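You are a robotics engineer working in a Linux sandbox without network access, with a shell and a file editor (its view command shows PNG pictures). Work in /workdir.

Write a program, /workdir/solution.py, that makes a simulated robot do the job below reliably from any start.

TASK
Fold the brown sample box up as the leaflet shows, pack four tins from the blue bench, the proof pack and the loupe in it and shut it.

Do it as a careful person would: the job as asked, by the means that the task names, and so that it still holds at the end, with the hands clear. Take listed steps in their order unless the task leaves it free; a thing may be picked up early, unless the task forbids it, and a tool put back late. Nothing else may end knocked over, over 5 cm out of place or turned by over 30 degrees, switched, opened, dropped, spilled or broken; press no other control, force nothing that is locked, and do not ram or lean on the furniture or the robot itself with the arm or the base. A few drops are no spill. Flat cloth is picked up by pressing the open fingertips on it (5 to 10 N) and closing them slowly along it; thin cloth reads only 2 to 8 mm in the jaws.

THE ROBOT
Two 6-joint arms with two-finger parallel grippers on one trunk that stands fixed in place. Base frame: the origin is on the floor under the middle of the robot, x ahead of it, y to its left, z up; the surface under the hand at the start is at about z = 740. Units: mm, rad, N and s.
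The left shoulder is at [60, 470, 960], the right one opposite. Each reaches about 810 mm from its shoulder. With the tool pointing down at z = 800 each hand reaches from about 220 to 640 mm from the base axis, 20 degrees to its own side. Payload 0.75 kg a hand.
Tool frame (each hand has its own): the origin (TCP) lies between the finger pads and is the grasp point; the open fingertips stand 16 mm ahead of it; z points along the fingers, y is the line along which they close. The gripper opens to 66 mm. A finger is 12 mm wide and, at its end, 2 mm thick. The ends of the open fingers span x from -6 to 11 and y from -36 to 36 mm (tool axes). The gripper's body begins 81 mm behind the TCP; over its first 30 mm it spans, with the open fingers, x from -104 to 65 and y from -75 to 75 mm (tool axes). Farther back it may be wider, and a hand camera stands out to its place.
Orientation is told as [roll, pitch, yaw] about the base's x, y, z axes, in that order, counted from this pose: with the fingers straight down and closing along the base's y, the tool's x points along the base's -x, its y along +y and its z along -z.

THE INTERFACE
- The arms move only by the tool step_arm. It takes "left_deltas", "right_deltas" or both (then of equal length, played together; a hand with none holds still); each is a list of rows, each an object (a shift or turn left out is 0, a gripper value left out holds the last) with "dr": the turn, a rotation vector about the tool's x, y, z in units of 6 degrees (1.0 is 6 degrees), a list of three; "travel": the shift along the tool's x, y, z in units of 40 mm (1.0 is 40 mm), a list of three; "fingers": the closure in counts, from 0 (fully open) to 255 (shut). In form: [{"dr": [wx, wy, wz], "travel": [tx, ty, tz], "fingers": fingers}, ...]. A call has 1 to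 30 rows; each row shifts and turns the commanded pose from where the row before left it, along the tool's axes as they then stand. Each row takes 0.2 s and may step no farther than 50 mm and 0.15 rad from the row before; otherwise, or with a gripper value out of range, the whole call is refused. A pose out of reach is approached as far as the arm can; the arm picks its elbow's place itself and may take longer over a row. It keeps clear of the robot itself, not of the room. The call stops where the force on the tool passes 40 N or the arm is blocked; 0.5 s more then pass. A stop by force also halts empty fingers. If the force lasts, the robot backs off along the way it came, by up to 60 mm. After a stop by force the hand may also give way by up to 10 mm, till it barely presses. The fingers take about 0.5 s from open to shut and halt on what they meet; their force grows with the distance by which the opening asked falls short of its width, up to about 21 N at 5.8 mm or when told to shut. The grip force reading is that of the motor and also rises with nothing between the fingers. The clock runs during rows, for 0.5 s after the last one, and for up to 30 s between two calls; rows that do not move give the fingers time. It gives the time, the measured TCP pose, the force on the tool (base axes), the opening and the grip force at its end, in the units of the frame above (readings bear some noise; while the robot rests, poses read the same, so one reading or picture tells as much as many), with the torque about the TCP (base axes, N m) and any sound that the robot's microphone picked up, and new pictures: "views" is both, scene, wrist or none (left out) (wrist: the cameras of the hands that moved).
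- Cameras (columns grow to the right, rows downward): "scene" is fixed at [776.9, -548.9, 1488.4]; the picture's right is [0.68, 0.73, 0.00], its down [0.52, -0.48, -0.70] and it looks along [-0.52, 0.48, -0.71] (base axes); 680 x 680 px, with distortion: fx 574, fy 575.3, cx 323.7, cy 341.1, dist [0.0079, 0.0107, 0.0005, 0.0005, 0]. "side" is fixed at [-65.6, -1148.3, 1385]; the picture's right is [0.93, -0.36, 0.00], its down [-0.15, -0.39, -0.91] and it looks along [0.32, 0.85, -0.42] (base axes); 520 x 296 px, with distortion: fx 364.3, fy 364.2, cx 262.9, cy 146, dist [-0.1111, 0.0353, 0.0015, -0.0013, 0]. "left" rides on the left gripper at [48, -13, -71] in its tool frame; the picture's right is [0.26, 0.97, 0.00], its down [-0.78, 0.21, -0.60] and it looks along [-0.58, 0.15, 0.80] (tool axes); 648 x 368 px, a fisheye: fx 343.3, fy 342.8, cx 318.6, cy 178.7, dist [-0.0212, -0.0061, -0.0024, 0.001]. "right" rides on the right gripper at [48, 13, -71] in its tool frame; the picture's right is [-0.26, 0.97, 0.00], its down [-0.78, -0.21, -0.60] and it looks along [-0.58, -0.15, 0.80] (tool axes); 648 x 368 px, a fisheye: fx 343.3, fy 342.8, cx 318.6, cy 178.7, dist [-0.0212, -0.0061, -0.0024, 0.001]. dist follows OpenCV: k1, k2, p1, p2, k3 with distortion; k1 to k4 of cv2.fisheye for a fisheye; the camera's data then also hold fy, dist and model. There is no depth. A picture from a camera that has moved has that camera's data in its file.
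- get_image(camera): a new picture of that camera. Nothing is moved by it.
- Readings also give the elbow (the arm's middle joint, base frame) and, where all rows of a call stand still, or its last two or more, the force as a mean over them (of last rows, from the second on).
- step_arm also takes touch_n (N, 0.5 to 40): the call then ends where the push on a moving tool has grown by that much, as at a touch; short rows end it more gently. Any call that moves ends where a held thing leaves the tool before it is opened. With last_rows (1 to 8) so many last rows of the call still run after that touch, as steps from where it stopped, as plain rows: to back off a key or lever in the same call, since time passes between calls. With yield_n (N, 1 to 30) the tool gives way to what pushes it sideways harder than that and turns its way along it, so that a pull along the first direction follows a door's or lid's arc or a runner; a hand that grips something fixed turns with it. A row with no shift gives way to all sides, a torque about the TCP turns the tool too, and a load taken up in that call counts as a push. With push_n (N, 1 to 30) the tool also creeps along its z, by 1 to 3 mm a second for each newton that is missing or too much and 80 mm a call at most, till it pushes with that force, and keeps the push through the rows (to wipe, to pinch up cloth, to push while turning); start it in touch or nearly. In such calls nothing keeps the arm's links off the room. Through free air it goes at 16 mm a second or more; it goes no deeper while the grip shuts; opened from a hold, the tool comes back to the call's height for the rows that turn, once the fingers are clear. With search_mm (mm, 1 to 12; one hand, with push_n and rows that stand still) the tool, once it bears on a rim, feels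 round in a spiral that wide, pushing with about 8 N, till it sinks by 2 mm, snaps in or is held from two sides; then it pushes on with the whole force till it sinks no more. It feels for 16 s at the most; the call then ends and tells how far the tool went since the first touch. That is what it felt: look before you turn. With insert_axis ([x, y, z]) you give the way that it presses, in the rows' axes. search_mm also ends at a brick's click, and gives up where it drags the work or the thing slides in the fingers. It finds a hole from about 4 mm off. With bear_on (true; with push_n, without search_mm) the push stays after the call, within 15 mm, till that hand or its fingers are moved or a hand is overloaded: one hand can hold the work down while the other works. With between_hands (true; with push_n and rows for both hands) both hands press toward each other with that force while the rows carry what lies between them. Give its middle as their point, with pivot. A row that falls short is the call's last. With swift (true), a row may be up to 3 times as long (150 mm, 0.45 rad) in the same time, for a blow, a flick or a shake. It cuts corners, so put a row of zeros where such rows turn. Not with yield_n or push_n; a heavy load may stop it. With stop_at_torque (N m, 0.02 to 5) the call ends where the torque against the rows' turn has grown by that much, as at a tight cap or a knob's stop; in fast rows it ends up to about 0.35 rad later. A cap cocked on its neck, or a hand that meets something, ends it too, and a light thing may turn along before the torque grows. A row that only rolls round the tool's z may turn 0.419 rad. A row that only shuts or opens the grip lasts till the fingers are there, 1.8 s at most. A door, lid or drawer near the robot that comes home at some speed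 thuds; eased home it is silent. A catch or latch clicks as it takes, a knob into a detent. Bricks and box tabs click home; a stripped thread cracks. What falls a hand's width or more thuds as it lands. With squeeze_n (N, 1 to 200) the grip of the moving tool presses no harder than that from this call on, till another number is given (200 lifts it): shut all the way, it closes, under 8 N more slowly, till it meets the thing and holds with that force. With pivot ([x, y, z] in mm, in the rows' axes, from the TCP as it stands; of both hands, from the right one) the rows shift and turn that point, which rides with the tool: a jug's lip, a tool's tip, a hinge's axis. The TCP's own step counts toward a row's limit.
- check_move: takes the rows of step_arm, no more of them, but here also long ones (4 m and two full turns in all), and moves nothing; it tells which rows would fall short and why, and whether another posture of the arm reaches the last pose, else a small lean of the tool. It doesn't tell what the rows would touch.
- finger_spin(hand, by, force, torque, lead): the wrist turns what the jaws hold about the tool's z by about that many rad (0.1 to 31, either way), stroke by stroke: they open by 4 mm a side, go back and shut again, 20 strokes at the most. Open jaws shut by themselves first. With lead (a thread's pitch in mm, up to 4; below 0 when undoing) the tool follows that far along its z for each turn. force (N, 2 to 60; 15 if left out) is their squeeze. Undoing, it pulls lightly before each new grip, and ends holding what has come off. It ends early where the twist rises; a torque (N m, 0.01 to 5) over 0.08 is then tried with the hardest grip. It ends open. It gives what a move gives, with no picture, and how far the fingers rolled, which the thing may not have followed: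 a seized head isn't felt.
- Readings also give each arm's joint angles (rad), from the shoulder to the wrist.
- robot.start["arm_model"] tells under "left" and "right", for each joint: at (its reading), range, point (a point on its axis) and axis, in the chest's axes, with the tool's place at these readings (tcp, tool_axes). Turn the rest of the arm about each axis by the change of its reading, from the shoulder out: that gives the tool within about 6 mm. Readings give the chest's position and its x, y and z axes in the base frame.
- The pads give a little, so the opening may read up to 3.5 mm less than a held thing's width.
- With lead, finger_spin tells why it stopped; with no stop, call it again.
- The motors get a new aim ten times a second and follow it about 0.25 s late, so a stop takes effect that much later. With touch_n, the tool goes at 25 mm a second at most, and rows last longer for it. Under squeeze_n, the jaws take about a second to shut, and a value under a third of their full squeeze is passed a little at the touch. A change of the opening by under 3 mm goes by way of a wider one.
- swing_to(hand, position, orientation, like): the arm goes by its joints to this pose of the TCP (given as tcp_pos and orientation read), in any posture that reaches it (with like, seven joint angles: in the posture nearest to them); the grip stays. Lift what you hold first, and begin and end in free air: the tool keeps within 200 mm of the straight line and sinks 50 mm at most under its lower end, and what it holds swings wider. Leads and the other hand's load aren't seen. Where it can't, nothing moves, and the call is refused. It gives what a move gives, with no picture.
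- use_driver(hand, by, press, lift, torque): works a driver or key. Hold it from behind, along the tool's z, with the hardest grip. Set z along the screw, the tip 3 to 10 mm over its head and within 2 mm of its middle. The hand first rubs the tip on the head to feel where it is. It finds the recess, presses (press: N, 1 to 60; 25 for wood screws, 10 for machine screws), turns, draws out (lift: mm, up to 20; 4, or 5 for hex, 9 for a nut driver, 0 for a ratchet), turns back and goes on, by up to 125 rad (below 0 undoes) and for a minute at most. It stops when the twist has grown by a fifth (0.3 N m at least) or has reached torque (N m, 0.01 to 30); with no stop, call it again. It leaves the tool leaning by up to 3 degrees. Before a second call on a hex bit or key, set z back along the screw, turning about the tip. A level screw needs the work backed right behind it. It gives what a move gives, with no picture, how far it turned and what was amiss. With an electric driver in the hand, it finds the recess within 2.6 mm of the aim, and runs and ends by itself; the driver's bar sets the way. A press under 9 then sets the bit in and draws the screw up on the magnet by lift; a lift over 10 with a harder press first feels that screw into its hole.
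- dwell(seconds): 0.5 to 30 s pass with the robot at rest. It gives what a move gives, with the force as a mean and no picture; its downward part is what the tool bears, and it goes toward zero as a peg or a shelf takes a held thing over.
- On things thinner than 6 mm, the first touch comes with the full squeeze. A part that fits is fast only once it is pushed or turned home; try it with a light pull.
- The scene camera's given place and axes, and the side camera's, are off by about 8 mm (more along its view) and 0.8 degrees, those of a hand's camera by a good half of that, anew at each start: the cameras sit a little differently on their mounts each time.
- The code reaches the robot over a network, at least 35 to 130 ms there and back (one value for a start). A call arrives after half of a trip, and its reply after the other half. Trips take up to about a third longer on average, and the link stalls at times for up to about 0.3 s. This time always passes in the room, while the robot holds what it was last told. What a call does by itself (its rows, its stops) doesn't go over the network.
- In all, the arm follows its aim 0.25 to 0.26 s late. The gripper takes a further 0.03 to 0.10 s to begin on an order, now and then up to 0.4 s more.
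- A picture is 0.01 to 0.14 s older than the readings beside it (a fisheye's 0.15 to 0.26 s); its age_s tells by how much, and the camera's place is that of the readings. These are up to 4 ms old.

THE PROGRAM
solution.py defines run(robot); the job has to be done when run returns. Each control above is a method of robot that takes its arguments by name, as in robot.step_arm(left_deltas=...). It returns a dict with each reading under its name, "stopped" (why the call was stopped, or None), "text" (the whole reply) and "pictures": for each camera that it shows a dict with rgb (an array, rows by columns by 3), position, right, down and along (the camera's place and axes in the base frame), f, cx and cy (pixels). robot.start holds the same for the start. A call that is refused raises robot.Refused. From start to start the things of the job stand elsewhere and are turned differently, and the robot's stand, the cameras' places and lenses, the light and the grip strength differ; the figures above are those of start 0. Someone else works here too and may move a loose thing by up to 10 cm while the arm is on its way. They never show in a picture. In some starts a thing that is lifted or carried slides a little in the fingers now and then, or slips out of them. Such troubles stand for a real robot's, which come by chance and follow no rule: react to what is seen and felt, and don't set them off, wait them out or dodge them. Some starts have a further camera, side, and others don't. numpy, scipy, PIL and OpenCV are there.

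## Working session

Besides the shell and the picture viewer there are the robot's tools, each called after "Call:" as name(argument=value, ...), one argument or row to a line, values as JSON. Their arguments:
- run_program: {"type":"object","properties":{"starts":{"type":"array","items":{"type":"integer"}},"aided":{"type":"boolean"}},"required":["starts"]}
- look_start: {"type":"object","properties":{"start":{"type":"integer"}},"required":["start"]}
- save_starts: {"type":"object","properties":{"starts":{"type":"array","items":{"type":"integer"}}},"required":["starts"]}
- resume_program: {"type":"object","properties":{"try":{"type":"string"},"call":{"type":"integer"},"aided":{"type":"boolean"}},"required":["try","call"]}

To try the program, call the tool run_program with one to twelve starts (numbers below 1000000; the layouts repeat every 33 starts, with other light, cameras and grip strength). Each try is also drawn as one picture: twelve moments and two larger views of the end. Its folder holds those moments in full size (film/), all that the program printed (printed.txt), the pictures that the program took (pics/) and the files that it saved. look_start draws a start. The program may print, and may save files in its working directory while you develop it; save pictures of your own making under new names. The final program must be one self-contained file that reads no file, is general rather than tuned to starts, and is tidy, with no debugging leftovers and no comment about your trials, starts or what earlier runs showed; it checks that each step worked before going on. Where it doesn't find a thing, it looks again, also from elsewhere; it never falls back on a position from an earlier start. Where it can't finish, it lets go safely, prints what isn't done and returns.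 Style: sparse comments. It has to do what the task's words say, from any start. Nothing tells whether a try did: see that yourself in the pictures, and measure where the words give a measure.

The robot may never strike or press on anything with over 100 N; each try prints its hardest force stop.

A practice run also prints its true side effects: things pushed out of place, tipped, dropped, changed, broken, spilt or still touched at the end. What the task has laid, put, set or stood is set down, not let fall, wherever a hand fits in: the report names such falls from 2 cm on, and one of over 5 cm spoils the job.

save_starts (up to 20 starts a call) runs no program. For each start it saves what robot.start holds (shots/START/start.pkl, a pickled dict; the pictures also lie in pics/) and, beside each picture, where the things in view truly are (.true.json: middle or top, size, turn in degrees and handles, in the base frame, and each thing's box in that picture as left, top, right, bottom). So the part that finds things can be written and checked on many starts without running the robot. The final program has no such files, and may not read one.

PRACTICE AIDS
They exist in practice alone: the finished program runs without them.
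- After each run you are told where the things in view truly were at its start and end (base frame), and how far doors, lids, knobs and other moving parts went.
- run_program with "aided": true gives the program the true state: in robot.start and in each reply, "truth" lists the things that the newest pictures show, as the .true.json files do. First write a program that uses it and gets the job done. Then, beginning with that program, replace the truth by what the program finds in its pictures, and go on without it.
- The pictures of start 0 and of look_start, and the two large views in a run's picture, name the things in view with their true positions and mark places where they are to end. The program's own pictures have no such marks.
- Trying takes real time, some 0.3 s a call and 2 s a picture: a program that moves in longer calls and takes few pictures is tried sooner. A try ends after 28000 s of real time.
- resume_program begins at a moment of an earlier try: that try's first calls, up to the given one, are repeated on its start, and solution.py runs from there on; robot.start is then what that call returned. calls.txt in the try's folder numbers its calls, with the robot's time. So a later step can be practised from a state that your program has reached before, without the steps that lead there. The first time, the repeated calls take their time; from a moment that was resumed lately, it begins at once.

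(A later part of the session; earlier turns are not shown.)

```bash
cd /workdir && ls && wc -l src/*.py
```

```text
all.sh
dry.sh
ed.py
exp
final_v1.py
kl.sh
lg.sh
mk.py
mk.sh
mock.py
mont.py
old
pics
runs
shots
sl.sh
solution.py
src
st.py
start0
util.py
v.py
view
  216 src/arms.py
  130 src/bench.py
   82 src/dev.py
  937 src/job.py
  113 src/kin.py
  401 src/sight.py
   82 src/things.py
 1961 total
```

```bash
cd /workdir && cat src/job.py | sed -n 1,420p
```

```text
# Camera stations: x, distance to the hand's own side, height, then heading, tilt and lean in degrees.
LOOKOUT = (360, 290, 235, -105, 10, 0)
PEEK = (290, 30, 190, 0, -15, 0)
OVER_BLANK = [(330, 200, 290, 0, -20, 0), (330, 60, 190, -10, -5, 10), (290, 70, 100, 10, 0, 0),
              (380, 40, 140, -20, -10, 25), (380, 110, 110, -45, -10, 0), (400, 100, 150, -90, -10, 0),
              (440, 140, 110, -130, 0, 0), (400, 220, 120, -90, 15, 0), (400, 260, 130, -60, -15, -15)]
OVER_THINGS = [(420, 330, 260, 0, -12, 0), (300, 380, 280, 0, -25, 0)]
ELSEWHERE = [(330, 200, 290, 0, -20, 0), (430, 220, 270, -10, -5, 0), (400, 470, 260, -25, -10, 0),
             (330, 380, 250, -90, -25, 0)]
WHOLE_BENCH = (190, 780, -580, 620)

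WORK_X, WORK_Y = 368.0, (-10.0, 4.0)
WALL_TOP = np.array([0, -EAR, 48.2])
SLOTS = np.array([(u, v) for u in (-56, 0, 56) for v in (-25, 29)])
SIDES = {-1: 'near', 1: 'far'}
OTHER = {'left': 'right', 'right': 'left'}
BENT = (24, 20, 44)
TRIES = 5


def station(hand, spot):
    x, y, z, heading, tilt, lean = spot
    s = -SIGN[hand]
    return np.array([x, s * y, BENCH + z]), pointing(rot(Z * np.radians(s * heading)) @ X, tilt, Y * s, lean)


def raised(degrees, flat=Y, up=Z):
    return flat * np.cos(np.radians(degrees)) + up * np.sin(np.radians(degrees))


def backed(pose, distance):
    return pose[0] - pose[1][:, 2] * distance, pose[1]


def lifted(pose, distance):
    return pose[0] + Z * distance, pose[1]


def on_ear(hand, s, tilt, degrees, place, height=0.0, lean=0.0):
    """The jaws across the ear next to that hand, on a side that is so many degrees up."""
    point = [s * SIDE, -98 * SIGN[hand], CARD / 2 + height] + 22.3 * raised(degrees - 3.6, s * X)
    return Box(place).pose(point, pointing(Y * SIGN[hand], tilt, s * X, lean - degrees), TIP + X * 6 * np.sign(tilt))


def on_lid(back, lid, along, u=0.0):
    return np.array([u, END, CARD / 2]) + WALL * raised(back) + along * raised(back + lid)


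class Worker:
    """What is known of the bench, and the moves that all steps share. Points are given in the box's frame."""

    def __init__(self, robot):
        self.rig = Rig(robot)
        self.arms = self.rig.arms
        self.cameras, self.box, self.bench, self.fixtures, self.work = {}, None, None, None, None
        self.things, self.packed, self.holds, self.turns = [], [], {}, list(HANDS)
        self.doubted = np.zeros(2)

    def at(self, point, R, tip=TIP):
        return self.box.pose(point, R, tip)

    def guide(self, hand, R, tip=TIP):
        def go(*points, push=None, **options):
            if push is not None:
                self.arms[hand].want = self.box.frame[1] @ (np.zeros(3) + push)
            self.rig.move(hand, *[self.at(point, R, tip) for point in points], **options)
        return go

    def jaw_pose(self, u, v, z, lean, opening, side=1):
        return self.at([u, v, z], pointing(X, 0, Y, lean), TIP + Y * side * opening / 2)

    def jaws(self, hand, keys, u=0.0, side=1, step=5.0, hold=0):
        """Lead the fingertip on one side through keys of (v, z, lean, opening)."""
        path, openings = [self.arms[hand].goal], [self.arms[hand].asked]
        for key in keys:
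            leg = line(path[-1], self.jaw_pose(u, *key, side), step, 0.08)
            path += leg
            openings += list(np.linspace(openings[-1], key[3], len(leg) + 1)[1:])
        self.rig.follow({hand: path[1:]}, openings[1:], hold)

    def clamp(self, hand, thinnest, thickest, what):
        self.rig.move(hand, opening=0, hold=3)
        if self.arms[hand].opening > thickest:
            self.rig.move(hand, hold=2)
        require(thinnest <= self.arms[hand].opening <= thickest, f'{what} is not in the jaws')

    def pin(self, hand, point, force=17, opening=OPEN, tilt=48, lean=0):
        if self.holds.get(hand) == (*point, opening):
            return
        self.let_go(hand)
        point, R, tip = np.array(point), pointing(Y * SIGN[hand], tilt, X, lean), TIP + X * 5.5
        self.rig.fly({hand: self.at([*point[:2], 80], R, tip)}, opening=opening)
        go = self.guide(hand, R, tip)
        go(point + Z * 8, step=12)
        self.rig.settle(hand)
        go(point, step=4)
        self.rig.press(**{hand: -Z * force})
        self.holds[hand] = (*point, opening)

    def grab(self, hand, point, R, thickness=CARD):
        """Clamp a standing wall from above."""
        if self.holds.get(hand) == (*point, 0):
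            return
        self.let_go(hand)
        self.rig.fly({hand: self.at([*point[:2], 80], R)}, opening=38)
        self.rig.move(hand, self.at(point, R), step=12)
        self.rig.settle(hand)
        self.clamp(hand, thickness / 3, thickness + 4, 'the wall')
        self.holds[hand] = (*point, 0)

    def grab_front(self):
        self.grab('right', (0, -EAR, 15), pointing(X), 3 * CARD)

    def grab_side(self, hand, tilt=12):
        s = 1 if self.box.place.value[0] < 345 and self.box['far side'] >= 76 else -1
        self.grab(hand, (s * (SIDE + 1.5), -35 * SIGN[hand], 28 if self.packed else 20), pointing(Y * SIGN[hand], tilt))

    def tip_box(self, hand, hinge, axis, degrees):
        """Turn the box that this hand holds about an axis on the bench."""
        (p, R), centre = self.arms[hand].goal, self.box.point(hinge)
        turns = [rot(self.box.frame[1] @ axis * angle) for angle in np.radians(np.linspace(0, degrees, 6)[1:])]
        self.rig.move(hand, *[(centre + turn @ (p - centre), turn @ R) for turn in turns], step=10, hold=2)

    def stand_by(self, hand):
        self.let_go(hand)
        self.rig.fly({hand: station(hand, LOOKOUT)})

    def let_go(self, *hands):
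        for hand in set(hands) & set(self.holds):
            self.rig.press(**{hand: 0})
            if self.holds.pop(hand)[-1] == 0:
                self.rig.move(hand, opening=38, hold=2)
            pose = self.arms[hand].goal
            self.rig.move(hand, lifted(pose, BENCH + 100 - pose[0][2]))

    def retreat(self):
        """Draw both hands out of whatever they are in, the way the fingers point; one that pins the box goes last."""
        pins, self.holds = [hand for hand, hold in self.holds.items() if hold[-1]], {}
        for hand in set(HANDS) - set(pins):
            self.arms[hand].rest()
        for hand in sorted(HANDS, key=pins.count):
            arm = self.arms[hand]
            arm.rest()
            self.rig.move(hand, opening=min(OPEN, arm.opening + 14), hold=2, squeeze_n=200)
            self.rig.press(**{hand: 0})
            if arm.goal[0][2] < BENCH + 200:
                home = unit((shoulder(hand) - arm.goal[0]) * [1, 1, 0])
                p, R = backed(arm.goal, 60)
                up = max(0, BENCH + 200 - p[2])
                self.rig.move(hand, (p + home * 5, R), (p + home * (5 + up / 5) + Z * up, R), step=15)
            self.rig.fly({hand: station(hand, LOOKOUT)}, opening=OPEN)
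        self.rig.anchor()

    def view(self, name):
        return View(self.cameras[name], self.rig.reply['pictures'][name], self.arms.get(name))

    def look(self, hands, spot, scene=True):
        self.let_go(*hands)
        self.rig.fly({hand: station(hand, spot) for hand in hands}, opening=OPEN, hold=2,
                     views='both' if scene else 'wrist')
        return [self.view(name) for name in [*hands] + ['scene'] * scene]

    def locate(self, hands=HANDS, creases=None, spot=LOOKOUT):
        """Find the box anew, with the angles of the creases named as (likely, lowest, highest)."""
        box, views, before = self.box, self.look(hands, spot), self.box.place.value.copy()
        fits = []
        for anywhere in (False, True):
            box.lay(before)
            for name, angles in (creases or {}).items():
                box.expect(name, angles[0], 6)
            if anywhere:
                search(box, views, np.arange(-45, 46, 3))
                search(box, views, np.arange(-6, 7, 3))
            match(box, views, (20, 12))
            seek(box, views, creases or {})
            match(box, views, (12, 6, 3))
            fits.append((misfit(box, views) + 0.02 * anywhere, box.place, copy.deepcopy(box.folds)))
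            if fits[0][0] < 0.04:
                break
        error, box.place, box.folds = min(fits, key=lambda fit: fit[0])
        if error > 0.3:
            box.lay(before)
            require(spot != ELSEWHERE[0], 'the box is not in sight')
            return self.locate(HANDS, creases, ELSEWHERE[0])
        for thing in self.packed:
            thing.xy += (box.place.value - before)[:2]
        return views

    def survey(self):
        """Find the flat blank, learn from it how cameras and arms are off, and map the bench."""
        self.cameras = {'scene': Camera()}
        for hand, arm in self.arms.items():
            self.cameras[hand], arm.joints.value = Camera(arm.joints), np.zeros(6)
            arm.rest()
        views = self.look(HANDS, OVER_THINGS[1])
        first = views[-1]
        for hand in HANDS:
            for spot in OVER_BLANK + OVER_THINGS[:1]:
                views += self.look([hand], spot, scene=False)
        views += self.look(HANDS, LOOKOUT)
        earlier, self.box = self.box, calibrate(views)
        for arm in self.arms.values():
            arm.rest()
        confirmed = earlier and self.lies_at(earlier.place.value, 0.4)
        require(confirmed or not has_moved(first, views[-1], self.box), 'the blank was moved meanwhile')
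        require(misfit(self.box, views) < (0.2 if confirmed else 0.06), 'the flat blank is not in sight')
        self.bench = Bench(*overlay(views, MAP))
        if not self.find_loose(views):
            self.scan()
        self.bench.find_fixtures(self.box, self.things)
        self.fixtures = Room(self.bench, None, [])
        middle = self.box.point([0, 70, 0])[1] - 70
        self.work = np.array([WORK_X, np.clip(middle, *WORK_Y), 0.0])

    def missing(self, things):
        have = [thing.kind for thing in things]
        return [kind for kind, count in WANTED.items() for _ in range(count - have.count(kind))]

    def inside(self, points):
        centre, turn = self.box.frame
        return (np.abs((points[..., :2] - centre[:2]) @ turn[:2, :2]) < [SIDE - 8, END - 8]).all(-1)

    def take_stock(self, loose, packed):
        """Of all that seems to lie on the bench and in the box, keep the likeliest, as many as there are."""
        kept = []
        for thing in sorted(loose + packed, key=lambda thing: -thing.score):
            if thing.kind in self.missing(kept):
                kept.append(thing)
        self.things, self.packed = ([thing for thing in kept if thing in group] for group in (loose, packed))
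        return not self.missing([thing for thing in kept if thing.score > 0.6])

    def find_loose(self, views):
        loose = [thing for thing in find_things(views, WHOLE_BENCH)
                 if self.bench.inland[cells(thing.xy)] > 0 and not self.inside(thing.xy)]
        for thing in loose:
            thing.score -= 0.25 * (self.bench.height[cells(thing.xy)] > 0)
        return self.take_stock(loose, self.packed)

    def scan(self):
        views = []
        for spots in (OVER_THINGS + ELSEWHERE[:1], ELSEWHERE[1:]):
            for spot in spots:
                views += self.look(HANDS, spot, scene=spot == spots[1])
            if self.find_loose(views):
                break


class Carrier(Worker):
    def room(self, without):
        return Room(self.bench, self.box, [thing for thing in self.things + self.packed if thing is not without])

    def hand_for(self, thing):
        return 'left' if thing.xy[1] > 0 else 'right'

    def grips(self, thing, room):
        """Tool axes that could take the thing up, the best first."""
        hand, options = self.hand_for(thing), []
        radial = np.arctan2(*(thing.xy - shoulder(hand)[:2])[::-1])
        headings = radial + np.radians(np.arange(-100, 101, 10))
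        for heading in (thing.yaw, thing.yaw + np.pi) if thing.kind == 'proof pack' else headings:
            for tilt in (0, 12, 24, 34, -12, -24):
                R = pointing(rot(Z * heading) @ X, tilt)
                if all(reachable(hand, holding(thing.xy, lift, R)) for lift in (0, 60)):
                    gap = room.around(np.r_[thing.xy, BENCH] + bulk(R, OPEN))
                    options.append((min(gap, 16) - 0.12 * abs(tilt) - abs(wrap(heading - radial / 2)), R))
        require(options, f'the {thing.kind} is out of reach')
        return [R for _, R in sorted(options, key=lambda option: -option[0])]

    def aloft(self, hand, pose):
        p, R = backed(pose, 170)
        home = unit((shoulder(hand) - p) * [1, 1, 0])
        return next(((p + home * d, R) for d in range(0, 90, 15) if reachable(hand, (p + home * d, R))), (p, R))

    def pick(self, thing, R):
        hand = self.hand_for(thing)
        self.rig.fly({hand: self.aloft(hand, holding(thing.xy, 0, R))}, opening=OPEN)
        self.rig.move(hand, backed(holding(thing.xy, 0, R), 65), hold=2, views='wrist')
        (x, y), view = thing.xy, self.view(hand)
        found = [other for other in find_things([view], (x - 70, x + 70, y - 70, y + 70))
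                 if other.kind == thing.kind and np.linalg.norm(other.xy - thing.xy) < 12]
        if found:
            R = rot(Z * wrap(2 * (found[0].yaw - thing.yaw)) / 2) @ R
            thing.xy, thing.yaw = found[0].xy, found[0].yaw
        else:
            # Glare can hide it from close up: go on only if another scan has shown it in the same place.
            doubted, self.doubted = self.doubted, thing.xy
            require(np.linalg.norm(doubted - thing.xy) < 6, f'the {thing.kind} is gone from its place')
        pose = holding(thing.xy, 0, R)
        self.rig.move(hand, backed(pose, 26))
        self.rig.settle(hand)
        self.rig.move(hand, pose, step=9)
        require(self.arms[hand].pose[0][2] < pose[0][2] + 7, f'a finger came down on the {thing.kind}')
        self.clamp(hand, WIDTH[thing.kind] - 5, WIDTH[thing.kind] + 2, f'the {thing.kind}')
        return R

    def bring(self, thing, R, route, end):
        """Carry the thing along a route and set it down at a pose, or back where it was if that fails."""
        hand = self.hand_for(thing)
        arm, width = self.arms[hand], WIDTH[thing.kind]

        def set_down(pose):
            self.rig.move(hand, lifted(pose, 12), step=12, carrying=True)
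            self.rig.settle(hand)
            self.rig.move(hand, pose, step=5, hold=1, carrying=True)
            require(arm.opening > width - 8, f'the {thing.kind} slipped out')
            require(arm.pose[0][2] < pose[0][2] + 13, f'the {thing.kind} came down on something')
            self.rig.move(hand, opening=width + 7, hold=3)
            self.rig.move(hand, lifted(pose, 24), lifted(pose, 55), step=12)
            self.rig.move(hand, self.aloft(hand, pose))

        poses = [holding(xy, lift, R) for xy, lift in [(thing.xy, route[0][1])] + route[1:]]
        try:
            self.rig.move(hand, poses[0], step=12, carrying=True)
            self.rig.move(hand, *poses[1:], lifted(end, poses[-1][0][2] - end[0][2]), carrying=True)
            set_down(end)
        except Trouble:
            self.rig.wait(0.5)
            if arm.asked == 0 and arm.opening > width - 8:
                arm.rest()
                nearest = np.argmin([np.linalg.norm((pose[0] - arm.goal[0])[:2]) for pose in poses])
                self.rig.move(hand, lifted(arm.goal, poses[nearest][0][2] - arm.goal[0][2]), *poses[nearest::-1])
                set_down(holding(thing.xy, 0, R))
            raise

    def clear(self, zone):
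        """Put the things that lie in a zone of the map aside."""
        away = distance_to(zone)
        for thing in sorted(self.things, key=lambda thing: -away[cells(thing.xy)]):
            if not (zone & thing.covers(MAP)).any():
                continue
            hand, room, radius = self.hand_for(thing), self.room(thing), RADIUS[thing.kind]
            free = (away > radius + 6) & (self.bench.inland > radius + 8)
            for gap, R in itertools.product((24, 8), self.grips(thing, room)[:12:3]):
                ends = room.fits(bulk(R, OPEN), 8, (free & (room.gaps[0] > radius + gap))[cells(NODES)])
                route = room.route(hand, thing, R, ends)
                if route:
                    break
            require(route, f'there is no room to put the {thing.kind} aside')
            R = self.pick(thing, R)
            self.bring(thing, R, route, holding(route[-1][0], -0.8, R))
            thing.xy = route[-1][0]

    def berth(self, thing, R, room, over):
        """The pose at which the thing and the opened fingers have the most room in the box."""
        hand, options = self.hand_for(thing), []
        spots = grid(-60, 61, -37, 42, 4, 0).reshape(-1, 3)
        liking = (-0.2 * np.linalg.norm(spots[:, None, :2] - SLOTS, axis=-1).min(1)
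                  - 3 * (spots[:, 1] * SIGN[hand] > 0) + (np.abs(spots[:, 0]) < 20))
        spots = self.box.point(spots)
        square = self.box.place.value[2] - np.arctan2(R[1, 1], R[0, 1])
        for turn in wrap(square + np.radians(np.arange(0, 360, 90 if thing.kind == 'proof pack' else 15))):
            turned = rot(Z * turn) @ R
            gaps = room.around(spots[:, None] + Z * CARD + bulk(turned, WIDTH[thing.kind] + 7, thing))
            scores = np.minimum(gaps, 8) - 6 * (gaps < 1) + liking - 0.6 * abs(turn)
            options += [(scores[i], holding(spots[i, :2], CARD - 0.8, turned)) for i in np.argsort(-scores)[:12]]
        for _, pose in sorted(options, key=lambda option: -option[0]):
            way = line(holding(over, OVER_WALL, R), lifted(pose, OVER_WALL))
            if all(reachable(hand, each) for each in way):
                return pose
        raise Trouble(f'there is no room in the box for the {thing.kind}')

    def look_inside(self, hand):
        """What is seen in the box, and, as less sure, what was seen there before and is hidden now."""
        views = self.locate([hand], {'back': (self.box['back'], 0, 100)}, PEEK)
        x, y = self.box.place.value[:2]
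        seen = [thing for thing in find_things(views, (x - 130, x + 130, y - 120, y + 120), floor=CARD)
                if self.inside(thing.xy) and thing.score > 0.5]
        return seen + [Thing(thing.kind, thing.xy, thing.yaw, 0.48) for thing in self.packed
                       if all(np.linalg.norm(thing.xy - other.xy) > 35 for other in seen)]

    def pack(self, count):
        if len(self.packed) >= count:
            return
        require(self.things, 'not found: ' + ', '.join(self.missing(self.packed)))
        thing = min(self.things, key=lambda thing: (thing.kind != 'proof pack', self.hand_for(thing) == 'left',
                                                    np.linalg.norm(thing.xy - self.work[:2])))
        hand, room = self.hand_for(thing), self.room(thing)
        self.stand_by(OTHER[hand])
        ends = np.linalg.norm(NODES - self.box.point([0, -20 * SIGN[hand], 0]), axis=-1) < 22
        for R in self.grips(thing, room):
            route = reachable(hand, holding(NODES[ends].mean(0)[:2], OVER_WALL, R)) and room.route(
                hand, thing, R, ends, OVER_WALL * self.inside(NODES))
            if route:
                break
        require(route, f'there is no way to the box for the {thing.kind}')
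        planned = self.berth(thing, R, room, route[-1][0])
        self.bring(thing, self.pick(thing, R), route, planned)
        self.things.remove(thing)
        self.take_stock(self.things, self.look_inside(hand))
        require(len(self.packed) >= count, f'the {thing.kind} is not seen in the box')


class Folder(Carrier):
    def within_reach(self, hand, poses, gap=8):
        return all(reachable(hand, (p, R)) and self.fixtures.around(p + hand_points(50) @ R.T) > gap for p, R in poses)

    def near_place(self):
        """The near side needs bench under it and room from the robot's stand, a far ear room from the leaflet."""
        for turn in (0, 7, 14):
            place = np.array([max(405 - 1.6 * turn, self.bench.edge + 130), self.work[1], np.radians(turn)])
            if any(self.within_reach(hand, [on_ear(hand, 1, 18, 0, place)], 14) for hand in HANDS):
                break
        return place

    def lies_at(self, place, slack=1):
        return (np.abs(self.box.place.value - place) / slack < [8, 12, 0.06]).all()

    def make_room(self):
        near, zone = self.near_place(), np.zeros(MAP.shape[:2], bool)
        for place in [*np.linspace(self.box.place.value, near, 8), *np.linspace(near, self.work, 4)[1:]]:
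            zone |= card_height(Box(place)) > 0
        for place, patch in ((near, (-160, -140, -115, -15)), (self.work, (140, 160, -115, -15)),
                             (self.work, (-22, 22, -220, -175)), (self.work, (-15, 15, 310, 335))):
            zone[cells(Box(place).point(grid(*patch, 2, 0)))] = True
        self.clear(distance_to(zone) < 12)

    def ear_hold(self, goal):
        """A hand, its poses on an ear, as much of the way to a goal as they allow, and whether it can tip there."""
```

```bash
cd /workdir && sed -n 420,700p src/job.py
```

```text
        """A hand, its poses on an ear, as much of the way to a goal as they allow, and whether it can tip there."""
        start = self.box.place.value
        ends = map(np.array, itertools.product(*np.c_[goal, (start + goal) / 2, start, self.work]))
        ends = [goal] + [end for end in ends if not self.lies_at(end)]
        holds = [(s > 0 and 0 < tilt < 20 and goal[2] * SIGN[hand] <= 0, hand, s, tilt)
                 for s in (1, -1) for tilt in (13, 18, 26, 35, -10) for hand in self.turns]
        for gap, end in itertools.product((8, 0), sorted(ends, key=lambda end: np.abs(end - goal) @ [1, 2, 100])):
            way = np.linspace(start, end, 7)
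            for swings, hand, s, tilt in sorted(holds, key=lambda hold: not hold[0]):
                pose = partial(on_ear, hand, s, tilt, self.box[SIDES[s] + ' side'])
                borne = self.bench.inland[cells(self.box.point([s * SIDE, -98 * SIGN[hand], 0]))] > 8
                if borne and self.within_reach(hand, [pose(start, 60), *map(pose, way)], gap):
                    return hand, pose, way, swings and np.allclose(end, goal)
        raise Trouble('no ear of the blank is within reach')

    def hold_down(self, hand):
        """Pin the blank as near its middle as this hand reaches."""
        for v, tilt in ((20, 48), (45, 48), (70, 48), (70, 28), (105, 48), (105, 15), (155, 48), (155, 28), (155, 5)):
            point = 0, -v * SIGN[hand], CARD
            pose = self.at(point, pointing(Y * SIGN[hand], tilt))
            if reachable(hand, pose) and reachable(hand, lifted(pose, 77)):
                break
        self.pin(hand, point, tilt=tilt)

    def pinch_ear(self, hand, pose):
        """Close across the ear's width, pressing, so that the inner fingertip sinks into the slit beside it."""
        arm = self.arms[hand]
        self.hold_down(OTHER[hand])
        self.rig.fly({hand: pose(60, 2)}, opening=54)
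        for lean in (2, 3, 1, 2.5):
            self.rig.move(hand, pose(10, lean), step=12, opening=54, hold=1)
            self.rig.settle(hand)
            arm.want = -3 * Z
            self.rig.move(hand, pose(2, lean), step=4, hold=1)
            self.rig.move(hand, opening=0, hold=10, squeeze_n=7.5)
            arm.want = -5 * Z
            self.rig.move(hand, pose(1, 0), step=1, hold=2)
            self.rig.move(hand, hold=3, squeeze_n=200)
            self.rig.press(**{hand: 0})
            if 33 < arm.opening < 41:
                return
            self.rig.move(hand, pose(20, lean), step=4, opening=arm.opening + 4)
        self.turns.reverse()
        raise Trouble('the ear is not in the jaws')

    def release_ear(self, hand):
        """The fingertip may be wedged in the slit and would take the blank along: ease it out while that is held."""
        arm, (p, R) = self.arms[hand], self.arms[hand].goal
        self.hold_down(OTHER[hand])
        self.rig.move(hand, opening=44, hold=2)
        for height, twist in ((12, 0), (14, 0.05), (16, -0.05), (18, 0.1), (20, -0.1), (22, 0)):
            self.rig.move(hand, (p + Z * height, R @ rot((Y + Z) * twist)), step=1, hold=4)
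            if arm.pose[0][2] > arm.goal[0][2] - 4:
                break
        self.rig.move(hand, (p + Z * 60, R), step=8)

    def slide(self, goal, bent):
        """Draw the blank towards a goal by an ear, and bend its near side there; tells whether that is bent by now."""
        hand, pose, way, swings = self.ear_hold(goal)
        self.let_go(hand)
        self.pinch_ear(hand, partial(pose, way[0]))
        self.stand_by(OTHER[hand])
        self.rig.move(hand, *[pose(place, 5, -3) for place in way], step=8, hold=1)
        self.box.lay(way[-1])
        if swings and not bent and self.arms[hand].opening > 33:
            bent = self.bend_side(-1, hand)
        self.rig.move(hand, pose(way[-1], 1), step=2)
        self.release_ear(hand)
        self.locate(HANDS, {'near side': BENT if bent else (0, 0, 48)})
        return bent

    def bend_side(self, s, hand):
        """Hold a side flat while this hand swings the rest of the box up about their crease; tells if its grip held."""
        hinge, opening = ([s * SIDE, 0, CARD / 2], s * Y), self.arms[hand].opening
        self.pin(OTHER[hand], (s * 114, 55 * SIGN[hand], CARD), opening=10, tilt=25, lean=10 * s)
        self.tip_box(hand, *hinge, 50)
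        self.rig.wait(2)
        held = self.arms[hand].opening > opening / 2
        self.tip_box(hand, *hinge, -25)
        self.let_go(OTHER[hand])
        self.tip_box(hand, *hinge, -25)
        return held

    def haul(self):
        """Bring the box within both hands' reach by a side that stands."""
        if not self.lies_at(self.work):
            self.stand_by('left')
            self.grab_side('right')
            (p, R), (centre, turn) = self.arms['right'].goal, self.box.frame
            way = np.linspace(self.box.place.value, self.work, 5)
            self.rig.move('right', *[Box(place).pose((p - centre) @ turn, turn.T @ R, 0 * TIP) for place in way],
                          step=8, hold=2)
            self.box.lay(self.work)
            self.locate()

    def raise_side(self, s):
        name, out = SIDES[s] + ' side', s * X
        if self.box[name] >= 76:
            return
        bent = self.box[name] > 32
        if s > 0:
            self.haul()
            if not bent:
                self.let_go('left')
                self.grab_side('right', 32)
                require(self.bend_side(s, 'right'), 'the box slipped from the jaws')
                self.locate(HANDS, {name: BENT})
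                self.haul()
        else:
            for _ in range(5):
                if not (bent and self.lies_at(self.near_place(), 2)):
                    bent = self.slide(self.near_place(), bent)
            require(bent, 'its crease is not bent')
        crease, R = np.array([s * SIDE, -36, CARD / 2]), pointing(Y, 25, out, 10)

        def below(degrees):
            edge = crease + 43.3 * raised(degrees - 2, out)
            return edge + R[:, 2] * min(10.4, (4.5 - edge[2]) / R[2, 2])

        def arc(degrees):
            return crease + 35.3 * raised(degrees, out)

        self.pin('left', (0, 55, CARD), 18)
        first, tip = max(self.box[name], BENT[1]), TIP + X * 6 - s * Y * OPEN / 2
        self.rig.fly({'right': self.at(below(first) + out * 9 + Z * 60, R, tip)}, opening=OPEN)
        go = self.guide('right', R, tip)
        go(below(first) + out * 9, step=10)
        self.rig.settle('right')
        go(below(first), step=4, push=-2 * out, hold=1)
        go(*map(below, np.linspace(first, 76, 7)), step=4, push=1.5 * Z - 4 * out)
        go(arc(85), arc(100), step=6, push=-3.5 * out)
        go(arc(120), arc(143), step=6, push=-2.5 * (out + Z), hold=1)
        go(push=-4 * out - 8.5 * Z, hold=4)
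        self.rig.wait(12)
        go(arc(110), arc(80), arc(70) + Z * 45, step=10, push=0)
        self.locate(['right'], {name: (85, 0, 100), SIDES[s] + ' front ear': (-4, -40, 8),
                                SIDES[s] + ' back ear': (-4, -40, 8)})
        require(self.box[name] >= 76, 'it does not stand')

    def fold_ear(self, su, sv):
        name = SIDES[su] + (' back ear' if sv > 0 else ' front ear')
        hand, top, seconds, enough = ('left', 155, 8, 65) if sv > 0 else ('right', 110, 0, 38)
        self.haul()
        self.let_go(hand)
        if sv > 0:
            self.pin('right', (0, -72, CARD))
        else:
            self.pin('left', (0, 68, CARD), opening=40)

        def pose(degrees, up=0):
            ear = raised(degrees, sv * Y, -su * X)
            tilt = np.interp(degrees, [90, 150], [15 * (su > 0), -8]) * (sv > 0)
            R = axes_of(-raised(tilt, Z, ear), np.cross(ear, Z) * su)
            return self.at([su * SIDE, sv * EAR, 27 + up] + ear * 42, R)

        first, rest = max(self.box[name], min(self.box[name] + 22, 14)), 0.56 * top
        self.rig.fly({hand: pose(first, 50)}, opening=OPEN)
        self.rig.move(hand, pose(first), step=15)
        self.clamp(hand, 1, 5, 'the ear')
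        self.rig.move(hand, *map(pose, np.linspace(first, top, 10)[1:]), hold=1)
        self.rig.wait(seconds)
        held = self.arms[hand].opening >= 1
        self.rig.move(hand, *map(pose, np.linspace(top, rest, 5)[1:]))
        self.rig.move(hand, opening=25, hold=1)
        self.rig.move(hand, pose(rest, 50))
        self.locate([hand], {name: (rest, rest - 24, rest + 8) if held else (0, -40, 96)})
        require(self.box[name] >= enough, 'it does not stay in')

    def raise_front(self):
        """Stand the front wall up, and break the crease at its top between the fingers."""
        def below(degrees, off=0, up=0):
            lean = np.interp(degrees, [10, 74], [45, 10])
            _, v, z = [0, -END - off, CARD / 2 + up] + 92.3 * raised(degrees, -Y) + 18 * raised(lean - 90)
            return v, z, -lean, OPEN

        if self.box['top'] > 38:
            return
        self.haul()
        self.let_go('right')
        first = max(self.box['front'] - 14, 10)
        if self.box['front'] < 14:
            self.grab_side('left')
            self.tip_box('left', SIDE * X, Y, 14)
        self.rig.fly({'right': self.jaw_pose(0, *below(first, 32, 60), -1)}, opening=OPEN)
        self.jaws('right', [below(first, 32, 8)], side=-1, step=12)
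        self.rig.settle('right')
        self.jaws('right', [below(first, 0, 1)], side=-1)
        if self.box['front'] < 14:
            self.tip_box('left', SIDE * X, Y, -14)
        self.pin('left', (0, 68, CARD), opening=40)
        self.arms['right'].want = 2 * Y + Z
        self.jaws('right', map(below, np.linspace(first, 74, 7)[1:]), side=-1, step=6)
        self.arms['right'].want = 1.5 * Y
        self.jaws('right', [(-84.4, 85.6, -10, OPEN)], side=-1, step=6, hold=1)
        self.jaws('right', [(-85, 60, -5, 40), (-85, 42, 0, 10)], side=-1, hold=1)

        def under_crease(degrees, lean, opening=10):
            _, v, z = [0, -END, CARD / 2] + 40 * raised(degrees, -Y) + CARD / 2 * raised(degrees + 90, -Y)
            return v, z, lean, opening

        self.arms['right'].want = -2 * (Y + Z)
        self.jaws('right', [under_crease(70, 10), under_crease(45, 20), under_crease(15, 30)])
        self.rig.wait(5)
        self.arms['right'].want = np.zeros(3)
        self.jaws('right', [under_crease(17, 28, 14), under_crease(45, 10, 14)])
        self.jaws('right', [(-95, 70, 5, 30), (-95, 105, 0, 30)], step=10)
        self.locate(['right'], {'front': (35, 0, 96), 'top': (49, 0, 96)})
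        require(self.box['front'] > 15 and self.box['top'] > 25, 'it does not stand')

    def turn_inner_wall(self, first, fold):
        """One finger turns the inner wall over, which draws the front wall up; gives that finger's way down."""
        def behind(front, off=0):
            _, v, z = [0, -END - off, CARD / 2] + 45.4 * raised(front, -Y) + 37 * raised(front + fold + 14 - off, -Y)
            return v, z, -15, OPEN

        self.rig.fly({'right': lifted(self.jaw_pose(0, *behind(first, 14)), 45)}, opening=OPEN)
        self.jaws('right', [behind(first, 14)], step=12)
        self.jaws('right', [*map(behind, np.linspace(first, max(first, 122 - fold), 5)), (-57, 60, -15, OPEN)])
        self.arms['right'].want = -3 * Z
        self.jaws('right', [(-54, 53, -15, OPEN)], step=3)
        return [(-56, 48, -15, OPEN), (-60, 45, -15, OPEN), (-52, 43, -12, 48), (-46, 38, -9, 43), (-47, 26, -4, 38),
                (-53, 16, 0, 31)]

    def prop_front_wall(self, first):
        """An inner wall that has sprung back is too limp for that, so the other finger raises the front wall."""
        def below(front, off=0):
            _, v, z = [0, -END - off, 0] + 45.4 * raised(front, -Y) + 9 * raised(-60)
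            return v, max(z, 4), -30, OPEN

        self.rig.fly({'right': lifted(self.jaw_pose(0, *below(first, 14), -1), 70)}, opening=OPEN)
        self.jaws('right', [below(first, 14)], side=-1, step=12)
        self.rig.settle('right')
        self.arms['right'].want = 4 * Y
        self.jaws('right', [*map(below, np.linspace(first, 78, 5)), (-87, 38, -45, OPEN), (-87, 38, -45, 32)], side=-1,
                  hold=2)
        self.arms['right'].want = 2 * Y - 3 * Z
        self.jaws('right', [(-86, 35, -15, 32)], side=-1, step=3)
        return [(-55, 26, -4, 32)]

    def roll_inner_wall(self):
        """Bring the inner wall down with one finger and pinch it against the front wall."""
        arm, first, fold = self.arms['right'], self.box['front'], self.box['top'] + self.box['inner']
        self.pin('left', (0, 68, CARD), opening=40)
        self.rig.clicks = 0
        keys = self.turn_inner_wall(first, fold) if fold < 70 else self.prop_front_wall(first)
        for push in (5, 7, 10):
            arm.want = -push * Z
            self.jaws('right', keys + [(-55, 9, 0, 27)], step=3, hold=2)
            arm.want, self.arms['left'].want, keys = -2 * Z, -10 * Z, []
            self.jaws('right', [(-72, 9, 0, 11)], step=2.5)
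            self.rig.move('right', opening=0, hold=3)
            if not 11 <= arm.opening < 28:
                break
        require(2 * CARD < arm.opening < 11, 'it does not close on the ears')
        self.rig.move('right', opening=16, hold=2)
        self.rig.press(right=0)
        for name in ('front', 'top', 'inner', 'near side', 'far side', 'near front ear', 'far front ear'):
            self.box.expect(name, 90, 2)

    def seat_tabs(self, u):
        """Press on the top of the double wall."""
        arm, top, go = self.arms['right'], WALL_TOP + [u, 1, 1], self.guide('right', pointing(Y))
        self.rig.fly({'right': self.at(top + Z * 25, pointing(Y))}, opening=0)
        go(top + Z * 7, step=8)
        self.rig.settle('right')
        go(top, step=4)
        for force in (6, 12, 20):
            go(push=-force * Z, hold=4)
            require(arm.pose[0][2] > arm.goal[0][2] - 6, 'the wall does not stand')
        self.rig.press(right=0)
        go(top + Z * 45)

    def drag_tabs(self):
        """Pinched and drawn down, the inner wall takes its tabs into the slots."""
        go = self.guide('right', pointing(X))
        for height, squeeze in ((20, 14), (16, 11), (22, 11), (14, 9)):
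            if self.rig.clicks < 2:
                go([0, -EAR, height + 7], [0, -EAR, height], step=8, hold=1)
                go(opening=0, hold=4)
                if self.arms['right'].opening < 11:
                    go(hold=2, squeeze_n=squeeze)
```

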